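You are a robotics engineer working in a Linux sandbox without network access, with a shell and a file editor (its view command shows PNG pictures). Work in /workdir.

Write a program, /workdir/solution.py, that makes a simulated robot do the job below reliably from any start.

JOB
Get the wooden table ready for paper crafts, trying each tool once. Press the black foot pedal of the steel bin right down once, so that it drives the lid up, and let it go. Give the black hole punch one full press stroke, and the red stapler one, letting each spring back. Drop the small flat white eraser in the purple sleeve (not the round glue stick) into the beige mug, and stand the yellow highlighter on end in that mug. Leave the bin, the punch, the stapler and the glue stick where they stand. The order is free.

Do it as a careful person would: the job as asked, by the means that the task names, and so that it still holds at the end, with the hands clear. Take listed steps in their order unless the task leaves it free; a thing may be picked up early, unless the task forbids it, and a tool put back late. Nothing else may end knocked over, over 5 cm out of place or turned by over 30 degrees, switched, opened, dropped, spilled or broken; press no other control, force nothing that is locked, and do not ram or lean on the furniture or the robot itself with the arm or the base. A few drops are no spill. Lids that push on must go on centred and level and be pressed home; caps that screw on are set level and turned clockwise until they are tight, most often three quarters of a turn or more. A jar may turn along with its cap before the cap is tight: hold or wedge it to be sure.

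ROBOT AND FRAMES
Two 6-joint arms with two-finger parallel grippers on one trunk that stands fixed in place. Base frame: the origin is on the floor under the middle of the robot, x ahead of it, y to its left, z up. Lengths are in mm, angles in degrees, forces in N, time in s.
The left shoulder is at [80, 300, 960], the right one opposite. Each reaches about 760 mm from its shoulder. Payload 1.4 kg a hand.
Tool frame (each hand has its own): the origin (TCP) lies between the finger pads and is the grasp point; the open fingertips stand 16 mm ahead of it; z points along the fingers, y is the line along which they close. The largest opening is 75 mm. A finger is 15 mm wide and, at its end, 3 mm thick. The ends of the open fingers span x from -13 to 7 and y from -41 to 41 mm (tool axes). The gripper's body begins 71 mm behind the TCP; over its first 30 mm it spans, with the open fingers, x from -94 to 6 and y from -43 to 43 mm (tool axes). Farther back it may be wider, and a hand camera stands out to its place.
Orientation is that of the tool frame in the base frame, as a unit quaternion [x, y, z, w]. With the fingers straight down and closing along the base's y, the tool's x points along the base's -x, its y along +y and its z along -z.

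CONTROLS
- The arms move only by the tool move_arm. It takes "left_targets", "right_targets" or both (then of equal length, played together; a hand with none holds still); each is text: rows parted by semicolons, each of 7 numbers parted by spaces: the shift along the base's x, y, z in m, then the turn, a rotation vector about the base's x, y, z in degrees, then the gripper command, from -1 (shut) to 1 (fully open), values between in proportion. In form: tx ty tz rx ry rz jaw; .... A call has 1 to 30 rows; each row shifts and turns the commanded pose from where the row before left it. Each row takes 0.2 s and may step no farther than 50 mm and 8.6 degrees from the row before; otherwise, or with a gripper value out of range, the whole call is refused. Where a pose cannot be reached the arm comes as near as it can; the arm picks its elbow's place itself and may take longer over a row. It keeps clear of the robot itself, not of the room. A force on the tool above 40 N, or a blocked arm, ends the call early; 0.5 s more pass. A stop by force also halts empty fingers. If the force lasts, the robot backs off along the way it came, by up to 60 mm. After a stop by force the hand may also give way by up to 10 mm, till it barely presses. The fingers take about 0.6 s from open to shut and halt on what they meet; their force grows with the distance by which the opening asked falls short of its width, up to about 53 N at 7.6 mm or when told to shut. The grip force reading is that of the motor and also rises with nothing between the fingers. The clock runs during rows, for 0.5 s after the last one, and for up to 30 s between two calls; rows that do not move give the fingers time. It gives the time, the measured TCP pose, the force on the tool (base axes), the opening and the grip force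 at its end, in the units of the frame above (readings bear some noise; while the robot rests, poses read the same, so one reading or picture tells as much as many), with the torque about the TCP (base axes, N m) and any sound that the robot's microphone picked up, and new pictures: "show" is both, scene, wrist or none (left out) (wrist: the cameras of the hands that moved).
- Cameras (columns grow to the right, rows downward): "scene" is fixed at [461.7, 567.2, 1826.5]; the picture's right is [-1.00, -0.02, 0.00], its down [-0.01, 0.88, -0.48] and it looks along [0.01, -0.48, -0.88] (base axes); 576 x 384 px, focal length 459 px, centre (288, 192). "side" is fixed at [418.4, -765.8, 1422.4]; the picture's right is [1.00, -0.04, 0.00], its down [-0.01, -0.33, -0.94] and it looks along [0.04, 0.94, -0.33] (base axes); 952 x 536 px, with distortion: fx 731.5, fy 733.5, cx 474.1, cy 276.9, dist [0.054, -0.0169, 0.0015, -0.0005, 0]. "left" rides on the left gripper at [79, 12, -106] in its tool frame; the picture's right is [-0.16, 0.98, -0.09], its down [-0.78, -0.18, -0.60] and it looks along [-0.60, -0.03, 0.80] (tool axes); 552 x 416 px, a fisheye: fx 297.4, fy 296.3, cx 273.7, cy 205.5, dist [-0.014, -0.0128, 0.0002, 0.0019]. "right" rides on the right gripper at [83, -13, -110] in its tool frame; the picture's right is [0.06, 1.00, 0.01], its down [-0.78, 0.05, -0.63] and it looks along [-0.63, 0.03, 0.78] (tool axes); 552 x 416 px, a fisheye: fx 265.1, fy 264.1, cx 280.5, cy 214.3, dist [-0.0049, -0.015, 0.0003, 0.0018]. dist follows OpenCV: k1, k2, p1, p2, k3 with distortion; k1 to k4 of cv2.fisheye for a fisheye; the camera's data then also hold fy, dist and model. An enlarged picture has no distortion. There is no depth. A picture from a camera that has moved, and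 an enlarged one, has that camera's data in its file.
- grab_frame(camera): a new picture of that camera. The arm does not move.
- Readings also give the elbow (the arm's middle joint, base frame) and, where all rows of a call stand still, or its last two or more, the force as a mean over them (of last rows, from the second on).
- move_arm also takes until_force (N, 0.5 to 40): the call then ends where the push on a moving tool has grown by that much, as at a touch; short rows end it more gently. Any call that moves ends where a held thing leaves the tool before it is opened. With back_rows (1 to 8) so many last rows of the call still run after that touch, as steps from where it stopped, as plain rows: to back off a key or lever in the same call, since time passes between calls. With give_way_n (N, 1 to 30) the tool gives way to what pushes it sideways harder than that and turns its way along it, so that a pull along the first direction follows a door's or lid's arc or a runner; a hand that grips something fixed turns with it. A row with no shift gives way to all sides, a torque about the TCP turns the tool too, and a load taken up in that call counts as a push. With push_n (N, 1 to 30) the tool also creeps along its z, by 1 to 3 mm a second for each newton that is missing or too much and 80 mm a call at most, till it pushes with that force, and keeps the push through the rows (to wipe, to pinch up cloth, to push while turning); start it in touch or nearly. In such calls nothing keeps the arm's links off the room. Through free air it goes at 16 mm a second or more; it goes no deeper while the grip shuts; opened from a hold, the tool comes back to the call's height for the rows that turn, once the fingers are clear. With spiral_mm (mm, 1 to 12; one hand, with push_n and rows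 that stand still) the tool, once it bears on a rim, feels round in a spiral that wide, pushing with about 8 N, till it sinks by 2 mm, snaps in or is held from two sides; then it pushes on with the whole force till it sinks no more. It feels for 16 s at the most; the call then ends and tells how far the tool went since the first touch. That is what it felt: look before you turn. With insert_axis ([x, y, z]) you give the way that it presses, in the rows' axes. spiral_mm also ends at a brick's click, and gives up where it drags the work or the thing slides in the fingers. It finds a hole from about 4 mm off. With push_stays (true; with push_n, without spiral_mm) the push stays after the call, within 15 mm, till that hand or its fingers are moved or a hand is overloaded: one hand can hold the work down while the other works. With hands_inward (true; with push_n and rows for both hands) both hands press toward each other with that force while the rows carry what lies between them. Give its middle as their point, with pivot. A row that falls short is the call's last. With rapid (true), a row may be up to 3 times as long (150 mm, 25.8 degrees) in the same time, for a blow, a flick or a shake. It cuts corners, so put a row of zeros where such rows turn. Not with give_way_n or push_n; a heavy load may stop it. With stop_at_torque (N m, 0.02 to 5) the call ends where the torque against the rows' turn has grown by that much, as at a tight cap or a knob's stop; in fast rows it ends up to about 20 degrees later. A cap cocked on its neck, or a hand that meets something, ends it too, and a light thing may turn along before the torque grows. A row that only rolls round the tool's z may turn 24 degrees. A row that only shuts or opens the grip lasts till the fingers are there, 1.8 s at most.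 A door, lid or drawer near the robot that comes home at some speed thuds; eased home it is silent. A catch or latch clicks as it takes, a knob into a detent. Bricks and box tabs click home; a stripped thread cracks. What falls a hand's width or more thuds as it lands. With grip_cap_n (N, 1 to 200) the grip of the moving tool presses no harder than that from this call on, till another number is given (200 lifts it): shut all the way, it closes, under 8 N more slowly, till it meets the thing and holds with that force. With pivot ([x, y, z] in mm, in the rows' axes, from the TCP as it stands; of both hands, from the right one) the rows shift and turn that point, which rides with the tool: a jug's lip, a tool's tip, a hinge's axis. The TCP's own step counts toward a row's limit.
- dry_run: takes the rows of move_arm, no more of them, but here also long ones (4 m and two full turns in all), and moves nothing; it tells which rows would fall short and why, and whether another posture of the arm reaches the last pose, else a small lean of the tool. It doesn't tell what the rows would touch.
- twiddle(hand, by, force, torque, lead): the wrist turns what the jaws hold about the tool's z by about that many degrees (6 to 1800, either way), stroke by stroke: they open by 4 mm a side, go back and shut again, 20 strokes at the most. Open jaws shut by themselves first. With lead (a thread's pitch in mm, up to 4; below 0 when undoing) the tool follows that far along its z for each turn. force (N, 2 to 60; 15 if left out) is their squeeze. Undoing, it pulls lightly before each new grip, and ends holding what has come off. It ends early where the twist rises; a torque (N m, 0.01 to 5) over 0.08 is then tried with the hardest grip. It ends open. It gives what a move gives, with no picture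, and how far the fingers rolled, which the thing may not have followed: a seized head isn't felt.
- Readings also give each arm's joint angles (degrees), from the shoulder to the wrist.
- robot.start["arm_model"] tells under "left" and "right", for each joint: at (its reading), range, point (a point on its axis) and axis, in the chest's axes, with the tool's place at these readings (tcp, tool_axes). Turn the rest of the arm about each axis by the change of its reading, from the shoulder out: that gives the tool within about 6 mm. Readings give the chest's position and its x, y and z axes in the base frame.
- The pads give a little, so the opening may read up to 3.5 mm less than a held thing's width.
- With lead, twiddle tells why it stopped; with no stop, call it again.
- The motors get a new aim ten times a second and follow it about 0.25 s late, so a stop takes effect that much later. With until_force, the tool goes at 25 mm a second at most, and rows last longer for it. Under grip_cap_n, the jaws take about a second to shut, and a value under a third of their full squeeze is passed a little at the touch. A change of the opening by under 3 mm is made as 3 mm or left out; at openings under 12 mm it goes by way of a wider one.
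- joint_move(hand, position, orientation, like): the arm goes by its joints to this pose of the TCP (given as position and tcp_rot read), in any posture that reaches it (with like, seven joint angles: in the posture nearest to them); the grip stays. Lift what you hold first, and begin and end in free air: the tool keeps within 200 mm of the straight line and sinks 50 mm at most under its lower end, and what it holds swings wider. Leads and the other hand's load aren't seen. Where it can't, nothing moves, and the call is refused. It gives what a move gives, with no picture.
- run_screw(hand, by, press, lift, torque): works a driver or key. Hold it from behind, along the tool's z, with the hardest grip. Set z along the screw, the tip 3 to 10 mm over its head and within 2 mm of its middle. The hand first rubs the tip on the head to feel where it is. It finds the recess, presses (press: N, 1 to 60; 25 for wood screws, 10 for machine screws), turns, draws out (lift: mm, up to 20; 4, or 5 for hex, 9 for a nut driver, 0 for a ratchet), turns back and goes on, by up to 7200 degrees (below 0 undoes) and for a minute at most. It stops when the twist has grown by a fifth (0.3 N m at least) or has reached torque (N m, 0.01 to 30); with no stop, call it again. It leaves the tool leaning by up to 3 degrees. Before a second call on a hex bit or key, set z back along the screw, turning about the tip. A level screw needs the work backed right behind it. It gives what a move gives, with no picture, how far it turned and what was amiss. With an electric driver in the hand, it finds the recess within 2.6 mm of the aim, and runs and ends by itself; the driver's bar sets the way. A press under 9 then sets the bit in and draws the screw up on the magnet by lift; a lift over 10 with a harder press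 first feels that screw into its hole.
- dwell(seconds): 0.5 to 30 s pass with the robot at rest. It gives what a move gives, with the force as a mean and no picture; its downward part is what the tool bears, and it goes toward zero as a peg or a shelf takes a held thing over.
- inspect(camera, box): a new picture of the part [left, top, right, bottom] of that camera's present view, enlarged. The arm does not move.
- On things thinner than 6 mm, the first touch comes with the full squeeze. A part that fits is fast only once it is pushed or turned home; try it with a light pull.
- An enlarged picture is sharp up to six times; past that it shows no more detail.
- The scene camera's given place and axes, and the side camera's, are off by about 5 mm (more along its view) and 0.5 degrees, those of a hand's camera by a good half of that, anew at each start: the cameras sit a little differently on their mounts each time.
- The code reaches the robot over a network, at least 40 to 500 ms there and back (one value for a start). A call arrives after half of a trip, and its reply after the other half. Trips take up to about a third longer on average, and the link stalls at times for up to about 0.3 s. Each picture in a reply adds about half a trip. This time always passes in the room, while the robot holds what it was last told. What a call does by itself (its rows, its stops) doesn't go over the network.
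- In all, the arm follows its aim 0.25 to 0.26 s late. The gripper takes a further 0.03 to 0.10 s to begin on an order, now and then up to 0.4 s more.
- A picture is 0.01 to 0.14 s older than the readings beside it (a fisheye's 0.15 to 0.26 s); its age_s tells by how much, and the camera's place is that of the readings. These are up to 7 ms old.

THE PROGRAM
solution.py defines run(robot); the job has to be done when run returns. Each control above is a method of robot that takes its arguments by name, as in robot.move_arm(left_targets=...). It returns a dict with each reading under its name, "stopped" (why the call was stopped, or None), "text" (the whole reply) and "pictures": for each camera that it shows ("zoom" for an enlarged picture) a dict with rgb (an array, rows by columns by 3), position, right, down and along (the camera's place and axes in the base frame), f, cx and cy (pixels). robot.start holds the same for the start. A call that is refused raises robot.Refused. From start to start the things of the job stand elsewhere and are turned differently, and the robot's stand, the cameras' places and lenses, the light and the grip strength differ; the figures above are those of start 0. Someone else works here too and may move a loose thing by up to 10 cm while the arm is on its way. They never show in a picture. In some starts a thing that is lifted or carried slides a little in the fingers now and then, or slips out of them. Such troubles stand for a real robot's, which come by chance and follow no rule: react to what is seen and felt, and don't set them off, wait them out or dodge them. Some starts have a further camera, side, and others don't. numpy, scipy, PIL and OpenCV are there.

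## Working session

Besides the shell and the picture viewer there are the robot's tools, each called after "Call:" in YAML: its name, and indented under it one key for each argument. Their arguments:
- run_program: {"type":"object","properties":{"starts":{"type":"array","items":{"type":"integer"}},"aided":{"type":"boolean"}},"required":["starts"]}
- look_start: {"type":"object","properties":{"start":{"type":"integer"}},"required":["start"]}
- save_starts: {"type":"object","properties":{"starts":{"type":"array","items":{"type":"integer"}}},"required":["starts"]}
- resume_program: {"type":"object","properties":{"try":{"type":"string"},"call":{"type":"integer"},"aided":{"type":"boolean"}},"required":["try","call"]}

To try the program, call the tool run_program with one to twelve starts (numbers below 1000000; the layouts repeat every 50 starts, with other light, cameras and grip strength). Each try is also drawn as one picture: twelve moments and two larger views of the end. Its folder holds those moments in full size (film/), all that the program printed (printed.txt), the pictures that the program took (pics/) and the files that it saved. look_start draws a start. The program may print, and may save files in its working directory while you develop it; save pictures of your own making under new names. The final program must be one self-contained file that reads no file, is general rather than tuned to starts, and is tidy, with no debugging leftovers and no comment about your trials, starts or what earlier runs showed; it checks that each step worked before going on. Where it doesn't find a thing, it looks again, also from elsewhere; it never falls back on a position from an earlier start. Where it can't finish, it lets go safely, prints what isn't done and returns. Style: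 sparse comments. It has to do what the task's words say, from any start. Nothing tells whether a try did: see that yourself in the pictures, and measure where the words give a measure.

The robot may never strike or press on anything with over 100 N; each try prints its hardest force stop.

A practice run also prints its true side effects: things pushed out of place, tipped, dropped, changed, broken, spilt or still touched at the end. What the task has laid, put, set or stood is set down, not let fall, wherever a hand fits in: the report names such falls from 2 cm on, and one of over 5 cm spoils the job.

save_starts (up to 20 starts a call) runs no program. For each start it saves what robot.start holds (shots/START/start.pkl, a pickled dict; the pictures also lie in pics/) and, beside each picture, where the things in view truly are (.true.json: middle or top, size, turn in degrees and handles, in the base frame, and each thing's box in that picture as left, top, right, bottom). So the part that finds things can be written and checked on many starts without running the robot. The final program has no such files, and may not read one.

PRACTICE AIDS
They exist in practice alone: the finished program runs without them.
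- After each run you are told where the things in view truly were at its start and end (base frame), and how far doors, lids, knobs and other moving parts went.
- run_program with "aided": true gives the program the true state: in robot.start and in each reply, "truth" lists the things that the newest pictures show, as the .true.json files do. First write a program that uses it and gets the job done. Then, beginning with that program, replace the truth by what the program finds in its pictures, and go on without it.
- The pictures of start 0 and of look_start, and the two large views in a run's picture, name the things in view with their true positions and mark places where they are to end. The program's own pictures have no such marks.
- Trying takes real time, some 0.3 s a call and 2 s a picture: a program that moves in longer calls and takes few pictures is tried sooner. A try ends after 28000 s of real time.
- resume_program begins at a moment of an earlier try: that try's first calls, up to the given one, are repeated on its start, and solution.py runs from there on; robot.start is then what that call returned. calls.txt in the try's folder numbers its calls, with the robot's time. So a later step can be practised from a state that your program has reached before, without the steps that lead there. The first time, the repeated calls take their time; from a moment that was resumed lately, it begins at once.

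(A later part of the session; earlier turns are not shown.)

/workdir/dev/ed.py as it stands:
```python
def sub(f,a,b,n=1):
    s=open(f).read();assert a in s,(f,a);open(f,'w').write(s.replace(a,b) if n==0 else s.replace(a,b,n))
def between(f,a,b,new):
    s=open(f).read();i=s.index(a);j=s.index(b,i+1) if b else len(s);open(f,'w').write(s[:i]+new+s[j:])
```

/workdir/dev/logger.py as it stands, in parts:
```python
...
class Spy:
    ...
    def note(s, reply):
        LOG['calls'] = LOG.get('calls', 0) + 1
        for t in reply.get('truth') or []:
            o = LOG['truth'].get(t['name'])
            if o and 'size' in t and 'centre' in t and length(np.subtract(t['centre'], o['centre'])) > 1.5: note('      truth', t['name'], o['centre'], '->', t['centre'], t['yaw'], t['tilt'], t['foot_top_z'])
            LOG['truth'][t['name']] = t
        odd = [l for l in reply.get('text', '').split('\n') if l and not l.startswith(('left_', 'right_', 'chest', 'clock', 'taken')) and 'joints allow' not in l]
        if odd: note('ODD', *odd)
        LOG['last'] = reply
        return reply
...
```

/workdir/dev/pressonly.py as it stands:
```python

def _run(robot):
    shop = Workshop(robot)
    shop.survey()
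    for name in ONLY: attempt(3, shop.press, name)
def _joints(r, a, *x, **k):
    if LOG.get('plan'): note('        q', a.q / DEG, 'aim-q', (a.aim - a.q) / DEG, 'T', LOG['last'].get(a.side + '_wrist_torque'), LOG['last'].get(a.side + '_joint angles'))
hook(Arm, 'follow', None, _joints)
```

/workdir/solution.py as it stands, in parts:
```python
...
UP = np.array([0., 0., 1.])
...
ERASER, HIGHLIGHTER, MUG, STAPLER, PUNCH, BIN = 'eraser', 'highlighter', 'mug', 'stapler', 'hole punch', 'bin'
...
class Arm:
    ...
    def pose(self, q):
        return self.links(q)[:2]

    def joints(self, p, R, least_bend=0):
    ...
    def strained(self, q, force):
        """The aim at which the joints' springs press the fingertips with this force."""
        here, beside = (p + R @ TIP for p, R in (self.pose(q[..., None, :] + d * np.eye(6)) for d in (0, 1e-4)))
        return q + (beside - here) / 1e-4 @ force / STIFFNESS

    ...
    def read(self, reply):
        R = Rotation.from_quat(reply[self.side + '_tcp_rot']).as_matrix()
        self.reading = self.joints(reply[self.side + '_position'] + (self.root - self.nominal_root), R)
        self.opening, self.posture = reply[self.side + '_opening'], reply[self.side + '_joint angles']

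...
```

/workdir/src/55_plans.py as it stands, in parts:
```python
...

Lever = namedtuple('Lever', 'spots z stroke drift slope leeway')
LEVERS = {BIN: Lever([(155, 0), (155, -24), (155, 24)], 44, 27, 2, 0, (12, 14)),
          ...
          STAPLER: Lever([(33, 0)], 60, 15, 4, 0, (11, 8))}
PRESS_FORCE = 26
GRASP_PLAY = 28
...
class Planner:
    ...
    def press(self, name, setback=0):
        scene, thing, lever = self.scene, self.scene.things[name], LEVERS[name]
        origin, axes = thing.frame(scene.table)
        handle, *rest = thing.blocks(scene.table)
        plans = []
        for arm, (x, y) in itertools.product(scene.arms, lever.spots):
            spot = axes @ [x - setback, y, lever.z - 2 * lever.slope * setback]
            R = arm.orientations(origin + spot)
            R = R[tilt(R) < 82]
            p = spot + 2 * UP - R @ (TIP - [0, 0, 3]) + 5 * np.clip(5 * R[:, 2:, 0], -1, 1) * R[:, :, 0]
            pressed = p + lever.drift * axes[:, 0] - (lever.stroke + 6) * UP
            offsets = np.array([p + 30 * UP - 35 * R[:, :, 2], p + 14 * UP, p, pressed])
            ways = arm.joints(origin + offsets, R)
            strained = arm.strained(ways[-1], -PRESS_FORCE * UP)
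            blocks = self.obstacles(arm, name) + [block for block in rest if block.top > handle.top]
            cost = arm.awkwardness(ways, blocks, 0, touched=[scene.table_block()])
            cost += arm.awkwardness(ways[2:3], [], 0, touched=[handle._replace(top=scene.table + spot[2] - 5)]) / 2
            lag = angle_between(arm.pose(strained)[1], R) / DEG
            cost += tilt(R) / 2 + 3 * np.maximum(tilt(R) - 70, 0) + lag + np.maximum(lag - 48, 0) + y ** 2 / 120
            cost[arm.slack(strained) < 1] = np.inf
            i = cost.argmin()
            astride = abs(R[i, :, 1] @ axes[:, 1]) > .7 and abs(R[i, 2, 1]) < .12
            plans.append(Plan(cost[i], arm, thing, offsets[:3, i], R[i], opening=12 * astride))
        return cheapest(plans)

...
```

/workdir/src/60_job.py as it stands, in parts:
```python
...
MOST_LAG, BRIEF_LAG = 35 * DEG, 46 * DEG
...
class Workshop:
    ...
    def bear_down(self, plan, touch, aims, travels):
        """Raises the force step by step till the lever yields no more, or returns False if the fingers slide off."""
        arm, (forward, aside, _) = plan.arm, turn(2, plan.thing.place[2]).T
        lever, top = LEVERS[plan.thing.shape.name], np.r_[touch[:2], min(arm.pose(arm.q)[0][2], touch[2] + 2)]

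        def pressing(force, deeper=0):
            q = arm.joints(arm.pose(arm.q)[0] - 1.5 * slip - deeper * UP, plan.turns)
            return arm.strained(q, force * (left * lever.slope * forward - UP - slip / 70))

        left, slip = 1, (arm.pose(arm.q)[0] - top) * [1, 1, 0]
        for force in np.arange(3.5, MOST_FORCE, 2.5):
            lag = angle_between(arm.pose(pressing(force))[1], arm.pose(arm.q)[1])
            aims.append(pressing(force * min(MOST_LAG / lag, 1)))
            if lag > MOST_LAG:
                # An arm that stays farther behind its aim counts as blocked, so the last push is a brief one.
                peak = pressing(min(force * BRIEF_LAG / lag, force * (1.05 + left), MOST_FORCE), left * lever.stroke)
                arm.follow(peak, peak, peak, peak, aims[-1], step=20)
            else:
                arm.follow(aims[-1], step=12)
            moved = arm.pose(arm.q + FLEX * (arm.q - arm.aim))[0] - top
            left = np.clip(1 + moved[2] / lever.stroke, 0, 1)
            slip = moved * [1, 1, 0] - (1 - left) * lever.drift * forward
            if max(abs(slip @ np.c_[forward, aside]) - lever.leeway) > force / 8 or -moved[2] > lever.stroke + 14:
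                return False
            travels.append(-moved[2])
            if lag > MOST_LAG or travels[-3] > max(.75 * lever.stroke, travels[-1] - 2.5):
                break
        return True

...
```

```bash
cd /workdir && ls runs | tail -30; awk '/plan bin/,/depths bin/' runs/051_start430/notes.txt | cut -c1-190
```

```text
044_start431
045_start431
046_start431
047_start161
047_start176
047_start179
047_start213
047_start236
047_start420
047_start430
047_start436
048_start430
049_start220
050_start452
050_start460
050_start467
050_start470
050_start472
050_start479
050_start480
050_start481
051_start220
051_start402
051_start430
051_start460
051_start470
051_start480
052_start430
053_start430
054_start430
[23|8] plan bin right cost 71 tilt 50 bank 11 None True  [-10.7  54.2  41.9  33.9   1.3  13.9]
[24|8]    at [-0.7 -3.4 17.8] rot 0 lag 0 aimz -4 open 0.0 [-9.7, 2.4, -2.0] -0.0 -0.0 F=[] 
[25|8]    at [-0.5  1.6 14.4] rot 1 lag 1 aimz -10 open 0.0 [0.2, 0.4, 1.2] -0.0 -0.0 F=[] 
[26|8]    at [-0.3  1.2  3.3] rot 0 lag 0 aimz 1 open 0.0 [7.4, -0.1, 2.4] 0.0 -0.0 F=[] 
[28|9]    at [-2.6  3.8  2.8] rot 1 lag 1 aimz -5 open 0.0 [8.2, -1.2, 3.6] 0.0 -0.0 F=[] 
[29|9]    at [-0.3 -2.   1. ] rot 0 lag 6 aimz -32 open 0.0 [-7.4, 1.5, 1.2] 0.0 -0.0 F=[3.5] 
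[30|9]    at [ 3.1 -3.3  0.5] rot 1 lag 9 aimz -55 open 0.0 [0.0, 0.2, 6.7] 0.0 -0.0 F=[6.] 
[31|9]    at [ 1.8 -2.9 -0.6] rot 1 lag 13 aimz -74 open 0.0 [-0.1, -0.6, 8.4] 0.0 -0.0 F=[8.5] 
[32|9]    at [ 0.9 -2.9 -2.9] rot 1 lag 18 aimz -93 open 0.0 [-7.5, 2.7, 9.4] 0.0 -0.0 F=[11.] 
[33|9]    at [ 2.  -2.6 -4.1] rot 0 lag 23 aimz -113 open 0.0 [4.7, 0.0, 13.9] 0.0 0.3 F=[13.5] 
[34|9]    at [  6.2  -6.4 -10.8] rot 1 lag 26 aimz -125 open 0.0 [-4.8, 0.8, 14.0] 1.3 13.6 F=[16.] 
[35|9] ODD heard: click
[35|9]    at [  8.7  -9.3 -29.9] rot 4 lag 27 aimz -127 open 0.0 [-2.0, 1.2, 14.2] 5.6 13.6 F=[18.5] 
[36|9]    at [  9.7  -9.9 -38. ] rot 3 lag 31 aimz -151 open 0.0 [-1.6, -0.8, 21.8] 6.5 13.6 F=[21.] 
[37|9]    at [ 19.1   5.6 -43.3] rot 3 lag 37 aimz -167 open 0.0 [-0.8, -1.0, 23.0] 6.5 13.6 F=[23.5] 
[38|9] ODD stops so far: 1, the hardest at 79 N stopped in row 6 (right hand): the force on the tool passed its limit at 79 N (the readings are from after the stop); the commanded pose is no
[39|9] ODD heard: thud stops so far: 1, the hardest at 79 N
[40|9] ODD stops so far: 1, the hardest at 79 N
[40|9] TROUBLE the right arm stopped in row 6 (right hand): the force on the tool passed its limit at 79 N (the readings are from after the stop); the commanded pose is now the measured one
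[41|9] ODD stops so far: 1, the hardest at 79 N
[42|9] ODD stops so far: 1, the hardest at 79 N
[43|9] ODD stops so far: 1, the hardest at 79 N
[45|11] in place hole punch True {'sta': 2, 'hig': 1, 'era': 1, 'mug': 0, 'hol': 2, 'bin': 1, 'glu': 1, 'nap': 2} err(-0,1,-1,-0)
[45|11] plan hole punch left cost 111 tilt 60 bank -57 None True  [ -19.8   65.1   35.1   19.8   -3.2 -103.2]
[46|11] ODD stops so far: 1, the hardest at 79 N
[46|11]    at [-4.6 -3.  24.1] rot 1 lag 1 aimz -10 open 0.0 [0.6, -0.3, 0.6] -0.0  F=[20.  26.3] 
[47|11] ODD stops so far: 1, the hardest at 79 N
[47|11]    at [1.5 0.9 6.9] rot 1 lag 1 aimz -9 open 0.0 [-6.8, 2.6, -0.3] -0.0  F=[] 
[48|11] ODD stops so far: 1, the hardest at 79 N
[48|11]    at [0.  0.6 5. ] rot 1 lag 1 aimz -7 open 0.0 [5.0, -2.4, 0.9] -0.0  F=[] 
[50|12] ODD stops so far: 1, the hardest at 79 N
[50|12]    at [0.6 3.6 4.1] rot 2 lag 2 aimz -14 open 0.0 [8.7, -3.6, 1.9] -0.0  F=[] 
[51|12] ODD stops so far: 1, the hardest at 79 N
[51|12]    at [-0.1 -0.6  0.7] rot 1 lag 8 aimz -45 open 0.0 [8.4, -3.2, 3.1] 1.9  F=[3.5] 
[52|12] ODD stops so far: 1, the hardest at 79 N
[52|12]    at [ 2.8 -1.8 -3.7] rot 1 lag 13 aimz -76 open 0.0 [10.5, -2.9, 5.3] 4.6  F=[6.] 
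[53|12] ODD stops so far: 1, the hardest at 79 N
[53|12]    at [ 2.9 -3.1 -9. ] rot 2 lag 17 aimz -107 open 0.0 [3.5, -1.2, 7.8] 7.1  F=[8.5] 
[54|12] ODD stops so far: 1, the hardest at 79 N
[54|12]    at [  7.2  -3.6 -17.3] rot 2 lag 22 aimz -133 open 0.0 [3.7, -0.9, 10.2] 12.5  F=[11.] 
[55|12] ODD heard: thud stops so far: 1, the hardest at 79 N
[55|12]    at [  5.6  -4.1 -22.5] rot 2 lag 28 aimz -164 open 0.0 [3.4, -2.6, 12.7] 15.7  F=[13.5] 
[56|12] ODD stops so far: 1, the hardest at 79 N
[56|12]    at [  9.1  -4.1 -25.8] rot 2 lag 34 aimz -192 open 0.0 [-2.9, 0.8, 14.7] 16.0  F=[16.] 
[57|12] ODD stops so far: 1, the hardest at 79 N
[57|12]    at [  5.8  -4.7 -27.5] rot 1 lag 35 aimz -199 open 0.0 [-5.9, 1.4, 16.0] 16.0  F=[16.5 21.7] 
[57|12] depths hole punch  [-2.4 -0.6  2.   7.8 10.  10.3 11.2]
[58|12] ODD stops so far: 1, the hardest at 79 N
[58|12]    at [  5.1  -4.7 -27.3] rot 1 lag 35 aimz -200 open 0.0 [-3.6, 0.2, 15.9] 16.0  F=[] 
[59|12] ODD stops so far: 1, the hardest at 79 N
[59|12]    at [  0.6 -30.4  40.9] rot 1 lag 1 aimz 7 open 0.0 [15.9, -6.1, 2.3] -0.0  F=[] 
[60|12] ODD stops so far: 1, the hardest at 79 N
[61|12] ODD stops so far: 1, the hardest at 79 N
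[62|12] ODD stops so far: 1, the hardest at 79 N
[64|14] in place stapler True {'sta': 2, 'hig': 1, 'era': 2, 'mug': 0, 'hol': 2, 'bin': 1, 'glu': 1, 'nap': 2} err(2,1,-2,-1)
[64|14] plan stapler right cost 69 tilt 45 bank -30 None True  [ 28.3  50.9  42.5  41.7  -2.7 -42.3]
[65|14] ODD stops so far: 1, the hardest at 79 N
[65|14]    at [-3.1 -0.7 17.2] rot 0 lag 0 aimz -3 open 0.0 [-1.2, -0.9, -0.9] -0.0  F=[] 
[66|14] ODD stops so far: 1, the hardest at 79 N
[66|14]    at [ 1.2 -1.2 13. ] rot 1 lag 1 aimz -8 open 0.0 [-8.7, -4.5, -1.6] -0.0  F=[] 
[67|14] ODD stops so far: 1, the hardest at 79 N
[67|14]    at [0.7 0.  5.6] rot 0 lag 0 aimz -1 open 0.0 [4.4, 3.0, 1.7] -0.0  F=[] 
[69|15] ODD stops so far: 1, the hardest at 79 N
[69|15]    at [ 2.3 -0.8  2.8] rot 1 lag 1 aimz -7 open 0.0 [7.7, 4.6, 4.9] -0.0  F=[] 
[70|15] ODD stops so far: 1, the hardest at 79 N
[70|15]    at [ 0.1 -0.9  1.3] rot 0 lag 6 aimz -29 open 0.0 [0.8, 0.2, 3.4] -0.0  F=[3.5] 
[71|15] ODD stops so far: 1, the hardest at 79 N
[71|15]    at [-0.1  1.2  0.2] rot 0 lag 10 aimz -50 open 0.0 [5.3, 2.3, 6.1] 0.0  F=[6.] 
[72|15] ODD stops so far: 1, the hardest at 79 N
[72|15]    at [-1.2  4.1 -5.7] rot 1 lag 13 aimz -65 open 0.0 [-2.9, -2.3, 6.3] 2.4  F=[8.5] 
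[73|15] ODD stops so far: 1, the hardest at 79 N
[73|15]    at [  0.8   4.2 -10.1] rot 1 lag 18 aimz -84 open 0.0 [6.9, 5.4, 12.2] 4.1  F=[11.] 
[74|15] ODD stops so far: 1, the hardest at 79 N
[74|15]    at [ -1.7   6.  -13.9] rot 1 lag 22 aimz -103 open 0.0 [-6.4, -2.2, 10.7] 5.1  F=[13.5] 
[75|15] ODD stops so far: 1, the hardest at 79 N
[75|15]    at [ -0.9   6.6 -18.4] rot 2 lag 25 aimz -117 open 0.0 [0.4, 2.5, 15.7] 7.4  F=[16.] 
[76|15] ODD heard: thud stops so far: 1, the hardest at 79 N
[76|15]    at [ -1.4   6.9 -24.6] rot 2 lag 29 aimz -131 open 0.0 [1.3, 3.0, 17.8] 9.0  F=[18.5] 
[77|15] ODD stops so far: 1, the hardest at 79 N
[77|15]    at [ -1.6   7.5 -26.3] rot 2 lag 33 aimz -149 open 0.0 [-1.5, 2.2, 21.1] 9.0  F=[21.] 
[78|15] ODD stops so far: 1, the hardest at 79 N
[78|15]    at [ -1.8   7.3 -32.9] rot 2 lag 34 aimz -151 open 0.0 [-6.4, -0.3, 19.4] 9.0  F=[22.4 27. ] 
[78|15] depths stapler  [-1.7 -2.5  2.   4.6  6.5  9.4 13.9 13.5 19.5]
[79|15] ODD stops so far: 1, the hardest at 79 N
[79|15]    at [ -1.6   7.3 -31.7] rot 2 lag 35 aimz -152 open 0.0 [-5.7, -0.1, 20.6] 9.0  F=[] 
[80|15] ODD stops so far: 1, the hardest at 79 N
[80|15]    at [-18.3  11.5  50.1] rot 0 lag 0 aimz 5 open 0.0 [6.4, 4.2, 0.6] -0.0  F=[] 
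[81|15] ODD stops so far: 1, the hardest at 79 N
[82|15] ODD stops so far: 1, the hardest at 79 N
[83|15] ODD stops so far: 1, the hardest at 79 N
[85|17] in place eraser True {'sta': 2, 'hig': 0, 'era': 2, 'mug': 1, 'hol': 2, 'bin': 2, 'glu': 1, 'nap': 1} err(1,1,-1,0)
[85|17] plan eraser left cost 84 tilt 30 bank 5 -30 True inset 0 [-24.8  46.4  55.6  51.3 -14.8  36.8]
[86|17] ODD stops so far: 1, the hardest at 79 N
[86|17]    at [ 9.2 -1.3 29.4] rot 1 lag 1 aimz -8 open 49.5 [-0.2, 0.5, 1.8] 
[87|17] ODD stops so far: 1, the hardest at 79 N
[87|17]    at [ 0.  -0.3  2.9] rot 1 lag 1 aimz -13 open 49.5 [-5.4, 3.2, 2.7] 
[88|17] ODD stops so far: 1, the hardest at 79 N
[88|17]    at [-0.1 -0.2  3.1] rot 1 lag 1 aimz -18 open 49.5 [4.5, 0.2, 7.1] 
[90|18] ODD stops so far: 1, the hardest at 79 N
[90|18]    at [-0.1  4.3  1.8] rot 1 lag 1 aimz -17 open 30.6 [2.7, 0.0, 6.3] 
[91|18] ODD stops so far: 1, the hardest at 79 N
[91|18]    at [0.9 3.1 1.2] rot 0 lag 0 aimz -20 open 30.6 [-11.5, 4.7, 2.5] 
[92|18] ODD stops so far: 1, the hardest at 79 N
[92|18]    at [1.3 2.5 1.3] rot 0 lag 0 aimz -20 open 30.6 [-8.7, 3.2, 3.2] 
[93|18] ODD stops so far: 1, the hardest at 79 N
[93|18]    at [1.2 2.3 1. ] rot 1 lag 1 aimz -20 open 30.7 [-10.2, 3.9, 3.2] 
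[94|18] ODD stops so far: 1, the hardest at 79 N
[94|18]    at [1.  1.9 1. ] rot 1 lag 1 aimz -20 open 30.7 [-10.9, 4.1, 4.3] 
[95|18]       truth eraser [545.0, 50.0, 911.0] -> [552.0, 48.0, 911.0] 116.0 2 [905.0, 917.0]
[95|18] ODD stops so far: 1, the hardest at 79 N
[95|18]    at [-7.2 -5.7  1.1] rot 1 lag 1 aimz -20 open 22.1 [-7.0, 2.6, 2.1] 
[96|18]       truth eraser [552.0, 48.0, 911.0] -> [557.0, 47.0, 912.0] 116.0 3 [905.0, 918.0]
[96|18] ODD stops so far: 1, the hardest at 79 N
[96|18]    at [-9.9 -9.4  1.4] rot 2 lag 2 aimz -20 open 21.7 [1.4, -1.5, 5.0] 
[97|18]       truth eraser [557.0, 47.0, 912.0] -> [532.0, 64.0, 956.0] 116.0 3 [948.0, 963.0]
[97|18] ODD stops so far: 1, the hardest at 79 N
[97|18]    at [16.5  5.2 47.3] rot 1 lag 1 aimz 11 open 21.7 [0.2, 0.2, -1.8] 
[98|18]       truth eraser [532.0, 64.0, 956.0] -> [708.0, 180.0, 1066.0] 169.0 34 [1043.0, 1088.0]
[98|18] ODD stops so far: 1, the hardest at 79 N
[99|18] ODD stops so far: 1, the hardest at 79 N
[101|20] in place mug True {'sta': 1, 'hig': 1, 'mug': 2, 'hol': 2, 'bin': 1, 'glu': 2, 'nap': 1} err(1,2,-2,-0)
[101|20] plan mug left cost 73 tilt 65 bank 0 -30 True inset 0 [-9.8 44.3 56.7 14.   0.1 -0. ]
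[102|20]       truth eraser [708.0, 180.0, 1066.0] -> [712.0, 182.0, 1004.0] 169.0 32 [982.0, 1026.0]
[102|20] ODD stops so far: 1, the hardest at 79 N
[102|20]    at [-0.4  0.6 -8.9] rot 2 lag 2 aimz 15 open 21.6 [9.8, -2.2, 2.1] 
[103|20]       truth eraser [712.0, 182.0, 1004.0] -> [712.0, 182.0, 1012.0] 169.0 32 [990.0, 1033.0]
[103|20] ODD stops so far: 1, the hardest at 79 N
[103|20]    at [-0.5  0.5 -1.4] rot 2 lag 2 aimz 16 open 21.6 [-2.3, -0.4, -3.2] 
[107|23]       truth eraser [712.0, 182.0, 1012.0] -> [717.0, 171.0, 916.0] -171.0 0 [910.0, 922.0]
[107|23] ODD stops so far: 1, the hardest at 79 N
[107|23]    at [-0.5  0.3  0.8] rot 2 lag 2 aimz 14 open 31.6 [-1.5, 1.7, -2.4] 
[108|23] ODD stops so far: 1, the hardest at 79 N
[108|23]    at [-0.7  1.8 51.5] rot 1 lag 1 aimz -9 open 31.6 [-10.2, 2.1, -3.4] 
[109|23] ODD stops so far: 1, the hardest at 79 N
[110|23] ODD stops so far: 1, the hardest at 79 N
[111|24] shows eraser True
[111|24] on floor [  2.  -11.6 190. ] true [  1.9 -12.  189. ] eye [-147.9  -24.3  267.6]
[112|24] ODD stops so far: 1, the hardest at 79 N
[113|24] ODD stops so far: 1, the hardest at 79 N
[115|26] in place highlighter True {'sta': 2, 'hig': 2, 'mug': 1, 'hol': 1, 'bin': 2, 'glu': 1, 'nap': 1} err(-2,3,-2,-0)
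[115|26] plan highlighter left cost 94 tilt 20 bank 0 -20 False inset 30 [ 0.8 44.2 57.2 61.1 -9.8 28.4]
[116|26] ODD stops so far: 1, the hardest at 79 N
[116|26]    at [-6.6  1.9 21.3] rot 1 lag 1 aimz 0 open 44.6 [10.3, 1.1, 3.2] 
[117|26] ODD stops so far: 1, the hardest at 79 N
[117|26]    at [0.1 1.3 4.8] rot 1 lag 1 aimz -6 open 44.6 [0.9, 0.2, 0.9] 
[118|26] ODD stops so far: 1, the hardest at 79 N
[118|26]    at [0.1 0.8 1.2] rot 1 lag 1 aimz -8 open 44.6 [7.8, 1.7, 4.9] 
[120|27] ODD stops so far: 1, the hardest at 79 N
[120|27]    at [ 0.6 -1.3  0.8] rot 1 lag 1 aimz -7 open 16.4 [-1.0, 0.2, 1.3] 
[121|27] ODD stops so far: 1, the hardest at 79 N
[121|27]    at [ 0.7 -1.3  0.8] rot 1 lag 1 aimz -7 open 15.9 [-1.3, 1.4, 2.3] 
[122|27]       truth highlighter [529.0, 309.0, 914.0] -> [518.0, 314.0, 976.0] -30.0 1 [967.0, 985.0]
[122|27] ODD stops so far: 1, the hardest at 79 N
[122|27] LAY
[123|27]       truth highlighter [518.0, 314.0, 976.0] -> [517.0, 317.0, 967.0] -60.0 4 [956.0, 978.0]
[123|27] ODD stops so far: 1, the hardest at 79 N
[124|27]       truth highlighter [517.0, 317.0, 967.0] -> [521.0, 313.0, 930.0] -60.0 4 [919.0, 941.0]
[124|27] ODD stops so far: 1, the hardest at 79 N
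[125|27]       truth highlighter [521.0, 313.0, 930.0] -> [525.0, 304.0, 919.0] -60.0 4 [909.0, 930.0]
[125|27] ODD stops so far: 1, the hardest at 79 N
[126|27] ODD stops so far: 1, the hardest at 79 N
[127|27]       truth highlighter [526.0, 304.0, 919.0] -> [526.0, 305.0, 914.0] -60.0 0 [905.0, 922.0]
[127|27] ODD stops so far: 1, the hardest at 79 N
[128|27] ODD stops so far: 1, the hardest at 79 N
[129|27] ODD stops so far: 1, the hardest at 79 N
[130|27] ODD stops so far: 1, the hardest at 79 N
[133|30] find highlighter [525.9 307.2   5.2   1. ] err(-0,2,-2,0)
[134|30] ODD stops so far: 1, the hardest at 79 N
[135|30] ODD stops so far: 1, the hardest at 79 N
[136|30] ODD stops so far: 1, the hardest at 79 N
[138|32] in place highlighter True {'sta': 1, 'mug': 1, 'hol': 1, 'bin': 1, 'glu': 1, 'nap': 1, 'hig': 2} err(-0,2,-2,0)
[138|32] plan highlighter left cost 38 tilt 20 bank 0 20 True inset 46 [  19.2   32.6   82.4   60.9  -19.6 -101.9]
[139|32] ODD stops so far: 1, the hardest at 79 N
[139|32]    at [-9.1  1.6 28. ] rot 0 lag 0 aimz -6 open 44.9 [1.4, 1.2, 1.7] 
[140|32] ODD stops so far: 1, the hardest at 79 N
[140|32]    at [-0.   0.5  0.9] rot 0 lag 0 aimz -9 open 44.9 [0.2, 1.3, 3.6] 
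[141|32] ODD stops so far: 1, the hardest at 79 N
[141|32]    at [-0.   0.5  0.8] rot 1 lag 1 aimz -12 open 44.9 [2.0, 3.1, 4.7] 
[142|32] ODD stops so far: 1, the hardest at 79 N
[142|32]    at [-0.1  0.5  0.7] rot 1 lag 1 aimz -14 open 44.9 [2.3, 4.0, 7.0] 
[144|33]       truth highlighter [526.0, 305.0, 914.0] -> [522.0, 303.0, 914.0] -60.0 0 [905.0, 922.0]
[144|33] ODD stops so far: 1, the hardest at 79 N
[144|33]    at [ 0.5 -4.4  0.1] rot 2 lag 2 aimz -13 open 15.6 [-1.2, 2.7, 5.8] 
[145|33] ODD stops so far: 1, the hardest at 79 N
[145|33]    at [ 0.5 -4.6  0.1] rot 2 lag 2 aimz -13 open 15.0 [-2.6, 1.5, 4.7] 
[146|33]       truth highlighter [522.0, 303.0, 914.0] -> [519.0, 312.0, 968.0] -61.0 1 [959.0, 977.0]
[146|33] ODD stops so far: 1, the hardest at 79 N
[146|33]    at [-10.7  -1.   56.1] rot 1 lag 1 aimz 3 open 15.0 [-1.7, -1.8, -2.4] 
[147|33]       truth highlighter [519.0, 312.0, 968.0] -> [695.0, 199.0, 1093.0] -3.0 102 [1031.0, 1155.0]
[147|33] ODD stops so far: 1, the hardest at 79 N
[148|33] ODD stops so far: 1, the hardest at 79 N
[150|35] in place mug True {'sta': 1, 'mug': 1, 'hol': 1, 'bin': 2, 'glu': 1, 'nap': 1} err(1,1,-2,0)
[150|35] plan mug left cost 29 tilt 69 bank 1 20 True inset 46 [  0.1  53.5  41.7  23.5 -40.8  21.3]
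[151|35] ODD 4.36 times; it has an f, cx and cy of its own
[152|36] ODD 4.31 times; it has an f, cx and cy of its own
[152|37] in hand highlighter [43.2  0.  24.5] 20 -> [41.9  0.  26.7] 23 true [43.1  1.5 24.7]
[153|37]       truth highlighter [695.0, 199.0, 1093.0] -> [696.0, 198.0, 1078.0] 6.0 100 [1015.0, 1140.0]
[153|37] ODD stops so far: 1, the hardest at 79 N
[154|37] ODD stops so far: 1, the hardest at 79 N
[156|39] in place mug True {'sta': 1, 'mug': 1, 'hol': 0, 'bin': 2, 'glu': 1, 'nap': 0} err(1,1,-2,0)
[156|39] plan mug left cost 31 tilt 66 bank 2 23 True inset 46 [ -3.5  46.1  54.3  15.9 -23.3  13. ]
[157|39] ODD 4.36 times; it has an f, cx and cy of its own
[158|40] ODD 4.35 times; it has an f, cx and cy of its own
[158|41] in hand highlighter [41.9  0.  26.7] 23 -> [41.9  0.  26.7] 23 true [44.5  1.1 24.9]
[158|41] STAND lean [-0. -2.] at top [-14.6   0.5] foot [-4.  16.   5.3] closing [0.5 0.9 0. ] mug [715.6 184.5] holds 23 23
[159|41]       truth highlighter [696.0, 199.0, 1077.0] -> [706.0, 200.0, 989.0] 68.0 90 [927.0, 1050.0]
[159|41] ODD stops so far: 1, the hardest at 79 N
[159|41]    at [-1.9  5.9 17.8] rot 2 lag 0 aimz -3 open 15.0 [-13.2, 0.3, -4.0] 
[160|41]       truth highlighter [706.0, 200.0, 989.0] -> [711.0, 199.0, 976.0] 69.0 89 [914.0, 1037.0]
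[160|41] ODD stops so far: 1, the hardest at 79 N
[160|41]    at [1.  1.4 5.1] rot 2 lag 0 aimz -8 open 15.0 [-0.6, 0.0, 2.2] 
[161|41] ODD stops so far: 1, the hardest at 79 N
[161|41]    at [0.5 0.8 4.9] rot 2 lag 0 aimz -8 open 15.0 [-1.2, 0.2, 1.8] 
[164|43]       truth highlighter [711.0, 200.0, 976.0] -> [713.0, 204.0, 971.0] -118.0 90 [910.0, 1032.0]
[164|43] ODD stops so far: 1, the hardest at 79 N
[164|43]    at [0.8 0.3 1.9] rot 2 lag 1 aimz -5 open 32.9 [-8.1, 1.4, -1.1] 
[165|43] ODD stops so far: 1, the hardest at 79 N
[166|43] ODD stops so far: 1, the hardest at 79 N
[167|43] ODD stops so far: 1, the hardest at 79 N
[168|44] shows highlighter True
[169|44] ODD stops so far: 1, the hardest at 79 N
```

```bash
cd /workdir && python3 dev/drift.py 47; python3 dev/trav.py 40
```

```text
bin 22
 tilt bank first_along last_along across x y lag F hx hy open
[33.4 18.5 -0.9 -5.7 -0.9  4.5 -0.7 31.7 27.9 -0.8  0.2  0. ]
[ 8.3 22.3  1.2  2.9  1.7  2.9  3.9  4.8  0.9  0.1  0.6  0. ]
047_start430 [ 50.   11.   -1.1 -14.   -3.6  11.4  -8.9  35.   26.2  -0.6   0.8   0. ] False
047_start161 [ 50.  -33.   -3.9 -13.1   1.3  12.3   4.7  35.   28.1  -0.9  -0.5   0. ] False
054_start430 [ 50.   11.   -0.8 -10.2  -6.   11.   -4.4  35.   25.8  -0.6   0.8   0. ] False
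047_start176 [41.  40.  -3.2 -6.8  2.6  2.6 -6.8 35.  27.  -0.7  0.7  0. ] False
047_start420 [30.  29.  -0.6 -6.4 -0.4  4.5 -4.5 35.  28.5 -0.7  0.7  0. ] False
050_start480 [40.1 40.  -2.5 -5.9 -1.3  4.6 -3.9 36.  26.6 -0.6  0.8  0. ] False
051_start480 [40.  40.  -2.4 -5.8  1.5  2.3 -5.5 36.  26.6 -0.6  0.8  0. ] False
051_start402 [36.2 36.   0.7 -5.  -2.6  3.8  4.2 36.  28.2 -0.9 -0.3  0. ] False
0 30 9 [-0.6 -4.2 -0.9] [0.7 0.5 0.6]
30 45 10 [-0.9 -5.  -0.4] [1.3 1.1 1.5]
45 55 3 [ -2.  -12.4  -2.8] [1.4 1.6 3.1]
hole punch 22
 tilt bank first_along last_along across x y lag F hx hy open
[ 56.6 -12.1  -1.3  -4.3   0.    1.6  -0.6  33.8  22.   -0.5   0.3   0.6]
[10.2 44.   2.1  2.2  2.4  2.5  4.4  3.2  2.5  0.3  0.8  2.5]
047_start213 [ 40.1 -38.   -0.4  -8.7   6.7   7.8   7.8  30.   18.5  -0.1  -1.    0. ] False
047_start161 [50.   0.  -5.5 -6.8 -6.1  7.2 -5.6 35.  27.2 -0.2  1.   0. ] False
051_start460 [45.   0.  -3.6 -8.6  0.3  1.6 -8.5 27.  18.5 -0.2  1.   0. ] False
050_start460 [45.   0.  -4.6 -6.9  0.7  0.8 -6.9 28.  18.5 -0.2  1.   0. ] False
050_start479 [49.9 42.  -2.8 -6.3 -2.2  0.9  6.6 35.  26.2 -0.5 -0.9  0. ] False
050_start452 [41.   8.  -1.8 -6.3 -0.4  4.9  3.9 25.  18.5 -0.8 -0.6  0. ] False
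047_start179 [ 50.1 -42.   -3.4  -6.    0.2   2.9   5.2  32.   18.5  -0.5  -0.9   0. ] False
051_start430 [ 60.1 -57.   -2.5  -4.5   2.7  -2.2  -4.7  35.   21.7  -0.1   1.    0. ] False
30 45 3 [-1.9 -6.3  1.5] [1.2 2.  3.7]
45 55 7 [-3.8 -5.7 -1.3] [0.9 2.4 2.2]
55 65 5 [-0.3 -3.6  1. ] [1.3 0.6 1.7]
65 90 7 [ 0.7 -2.4  0. ] [0.6 0.5 1.3]
stapler 22
 tilt bank first_along last_along across x y lag F hx hy open
[ 36.2 -19.   -0.4  -6.    1.4  -1.    5.   31.4  25.8   0.3  -0.6   1.6]
[ 8.2 14.5  1.7  2.1  2.2  3.5  3.   5.3  2.3  0.7  0.3  4.1]
047_start176 [ 45.  -21.    1.8 -10.    7.1   1.2  12.2  30.   21.    0.5  -0.9   0. ] False
051_start430 [ 45.  -30.    0.5  -8.5   3.9  -5.8   7.3  34.   27.    0.9  -0.5   0. ] False
050_start470 [ 45.  -21.   -4.   -9.1  -1.7  -0.9   9.2  34.   27.7  -0.1  -1.    0. ] False
047_start236 [ 41.  -36.   -1.3  -8.2   3.7  -6.6   6.1  35.   24.9   0.9  -0.3   0. ] False
051_start220 [ 40.  -38.   -3.6  -8.6  -0.1   0.7   8.6  35.   29.   -0.1  -1.    0. ] False
047_start213 [ 24.9 -12.   -0.1  -6.5   5.1  -1.7   8.1  23.   23.5   0.8  -0.6   0. ] False
047_start430 [ 45.  -30.   -2.8  -6.8   4.4  -4.1   7.   35.   26.5   0.9  -0.5   0. ] False
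047_start436 [ 41.  -36.   -0.4  -6.6   3.5  -4.6   5.9  35.   24.7   0.9  -0.4   0. ] False
0 30 6 [ 0.  -5.2  1.1] [1.3 1.  2. ]
30 45 12 [-0.6 -6.1  1.7] [1.5 1.9 1.7]
45 55 4 [-0.3 -6.8  1.2] [2.5 3.2 3.5]
bin 24
  0.8 24 [5.3 6.  6.  6.1 6.2 6.3 6.3 6.5 6.5 6.5 6.5 6.5 6.5 6.5]
  0.9 24 [6.  6.3 6.5 6.5 6.5 6.5 6.5 6.5 6.5 6.5 6.5 6.5 6.5 6.5]
  1.0 20 [6.3 6.5 6.5 6.5 6.5 6.5 6.5 6.5 6.5 6.5 6.5 6.5 6.5 6.5]
  1.1 8 [6.5 6.5 6.5 6.5 6.5 6.5 6.5 6.5]
  force at full [18.5 21.  21.  23.5 23.5 23.5] last [21.  27.2 28.4 28.5 29. ] never []
hole punch 24
  0.8 12 [15.7 15.9 16.  16.  16.  16.  16.  16.  16.  16.  16.  16. ]
  0.9 5 [15.7 16.  16.  16.  16. ]
  1.0 5 [16. 16. 16. 16. 16.]
  1.1 0 []
  force at full [13.5 13.5 16.  16.  18.5 23.5] last [16.  18.5 21.9 23.2 27.2] never []
stapler 25
  0.8 24 [6.8 7.4 7.8 7.9 7.9 8.1 8.1 8.4 8.8 9.  9.  9.  9.  9. ]
  0.9 18 [7.9 7.9 8.1 9.  9.  9.  9.  9.  9.  9.  9.  9.  9.  9. ]
  1.0 13 [9. 9. 9. 9. 9. 9. 9. 9. 9. 9. 9. 9. 9.]
  1.1 9 [9. 9. 9. 9. 9. 9. 9. 9. 9.]
  force at full [18.5 18.5 19.8 21.  21.  21. ] last [13.5 23.5 26.4 28.1 29. ] never [('043_start430', array([ 5.4, 13.5]))]
```

```bash
cd /workdir && python3 - <<'E'
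exec(open('/workdir/dev/ed.py').read())
f='src/55_plans.py'
between(f,"Lever = namedtuple","PRESS_FORCE","""Lever = namedtuple('Lever', 'spots z stroke drift slopes leeway')
LEVERS = {BIN: Lever([(152, 0), (152, -24), (152, 24)], 44, 27, 2, (0, -.11), (12, 14)),
          PUNCH: Lever([(33, 0), (33, -18), (33, 18), (33, -34), (33, 34)], 67, 17, 8, (.14, 0), (11, 11)),
          STAPLER: Lever([(33, 0)], 60, 15, 4, (0, 0), (11, 8))}
""")
sub(f,"2 * lever.slope * setback","2 * lever.slopes[0] * setback")
f='src/60_job.py'
sub(f,"""            q = arm.joints(arm.pose(arm.q)[0] - 1.5 * slip - deeper * UP, plan.turns)
            return arm.strained(q, force * (left * lever.slope * forward - UP - slip / 70))
""","""            q = arm.joints(arm.pose(arm.q)[0] - 1.2 * slip - deeper * UP, plan.turns)
            return arm.strained(q, force * (np.dot(lever.slopes, (left, 1 - left)) * forward - UP - slip / 70))
""")
sub(f,"""            if max(abs(slip @ np.c_[forward, aside]) - lever.leeway) > force / 8 or -moved[2] > lever.stroke + 14:
                return False
            travels.append(-moved[2])
            if lag > MOST_LAG or travels[-3] > max(.75 * lever.stroke, travels[-1] - 2.5):
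                break
""","""            leeway = min(lever.leeway - abs(slip @ np.c_[forward, aside]))
            if leeway < -force / 8 or -moved[2] > lever.stroke + 14:
                return False
            travels.append(-moved[2])
            stalled = travels[-3] > max(.75 * lever.stroke, travels[-1] - 2.5)
            if stalled or lag > MOST_LAG or left < .1 and force > 20 and leeway < 3:
                break
""")
E
grep -n "\.slope\b" src/*.py dev/*.py; ./mk.sh; cat dev/pressonly.py >> solution.py; echo "ONLY = list(LEVERS)" >> solution.py
sed -i "s/and 'joints allow' not in l\]/and 'joints allow' not in l and not l.startswith('stops so far')]/" dev/logger.py; ./mk.sh; cat dev/pressonly.py >> solution.py; echo "ONLY = list(LEVERS)" >> solution.py
```

```text
1618 solution.py
1618 solution.py
```

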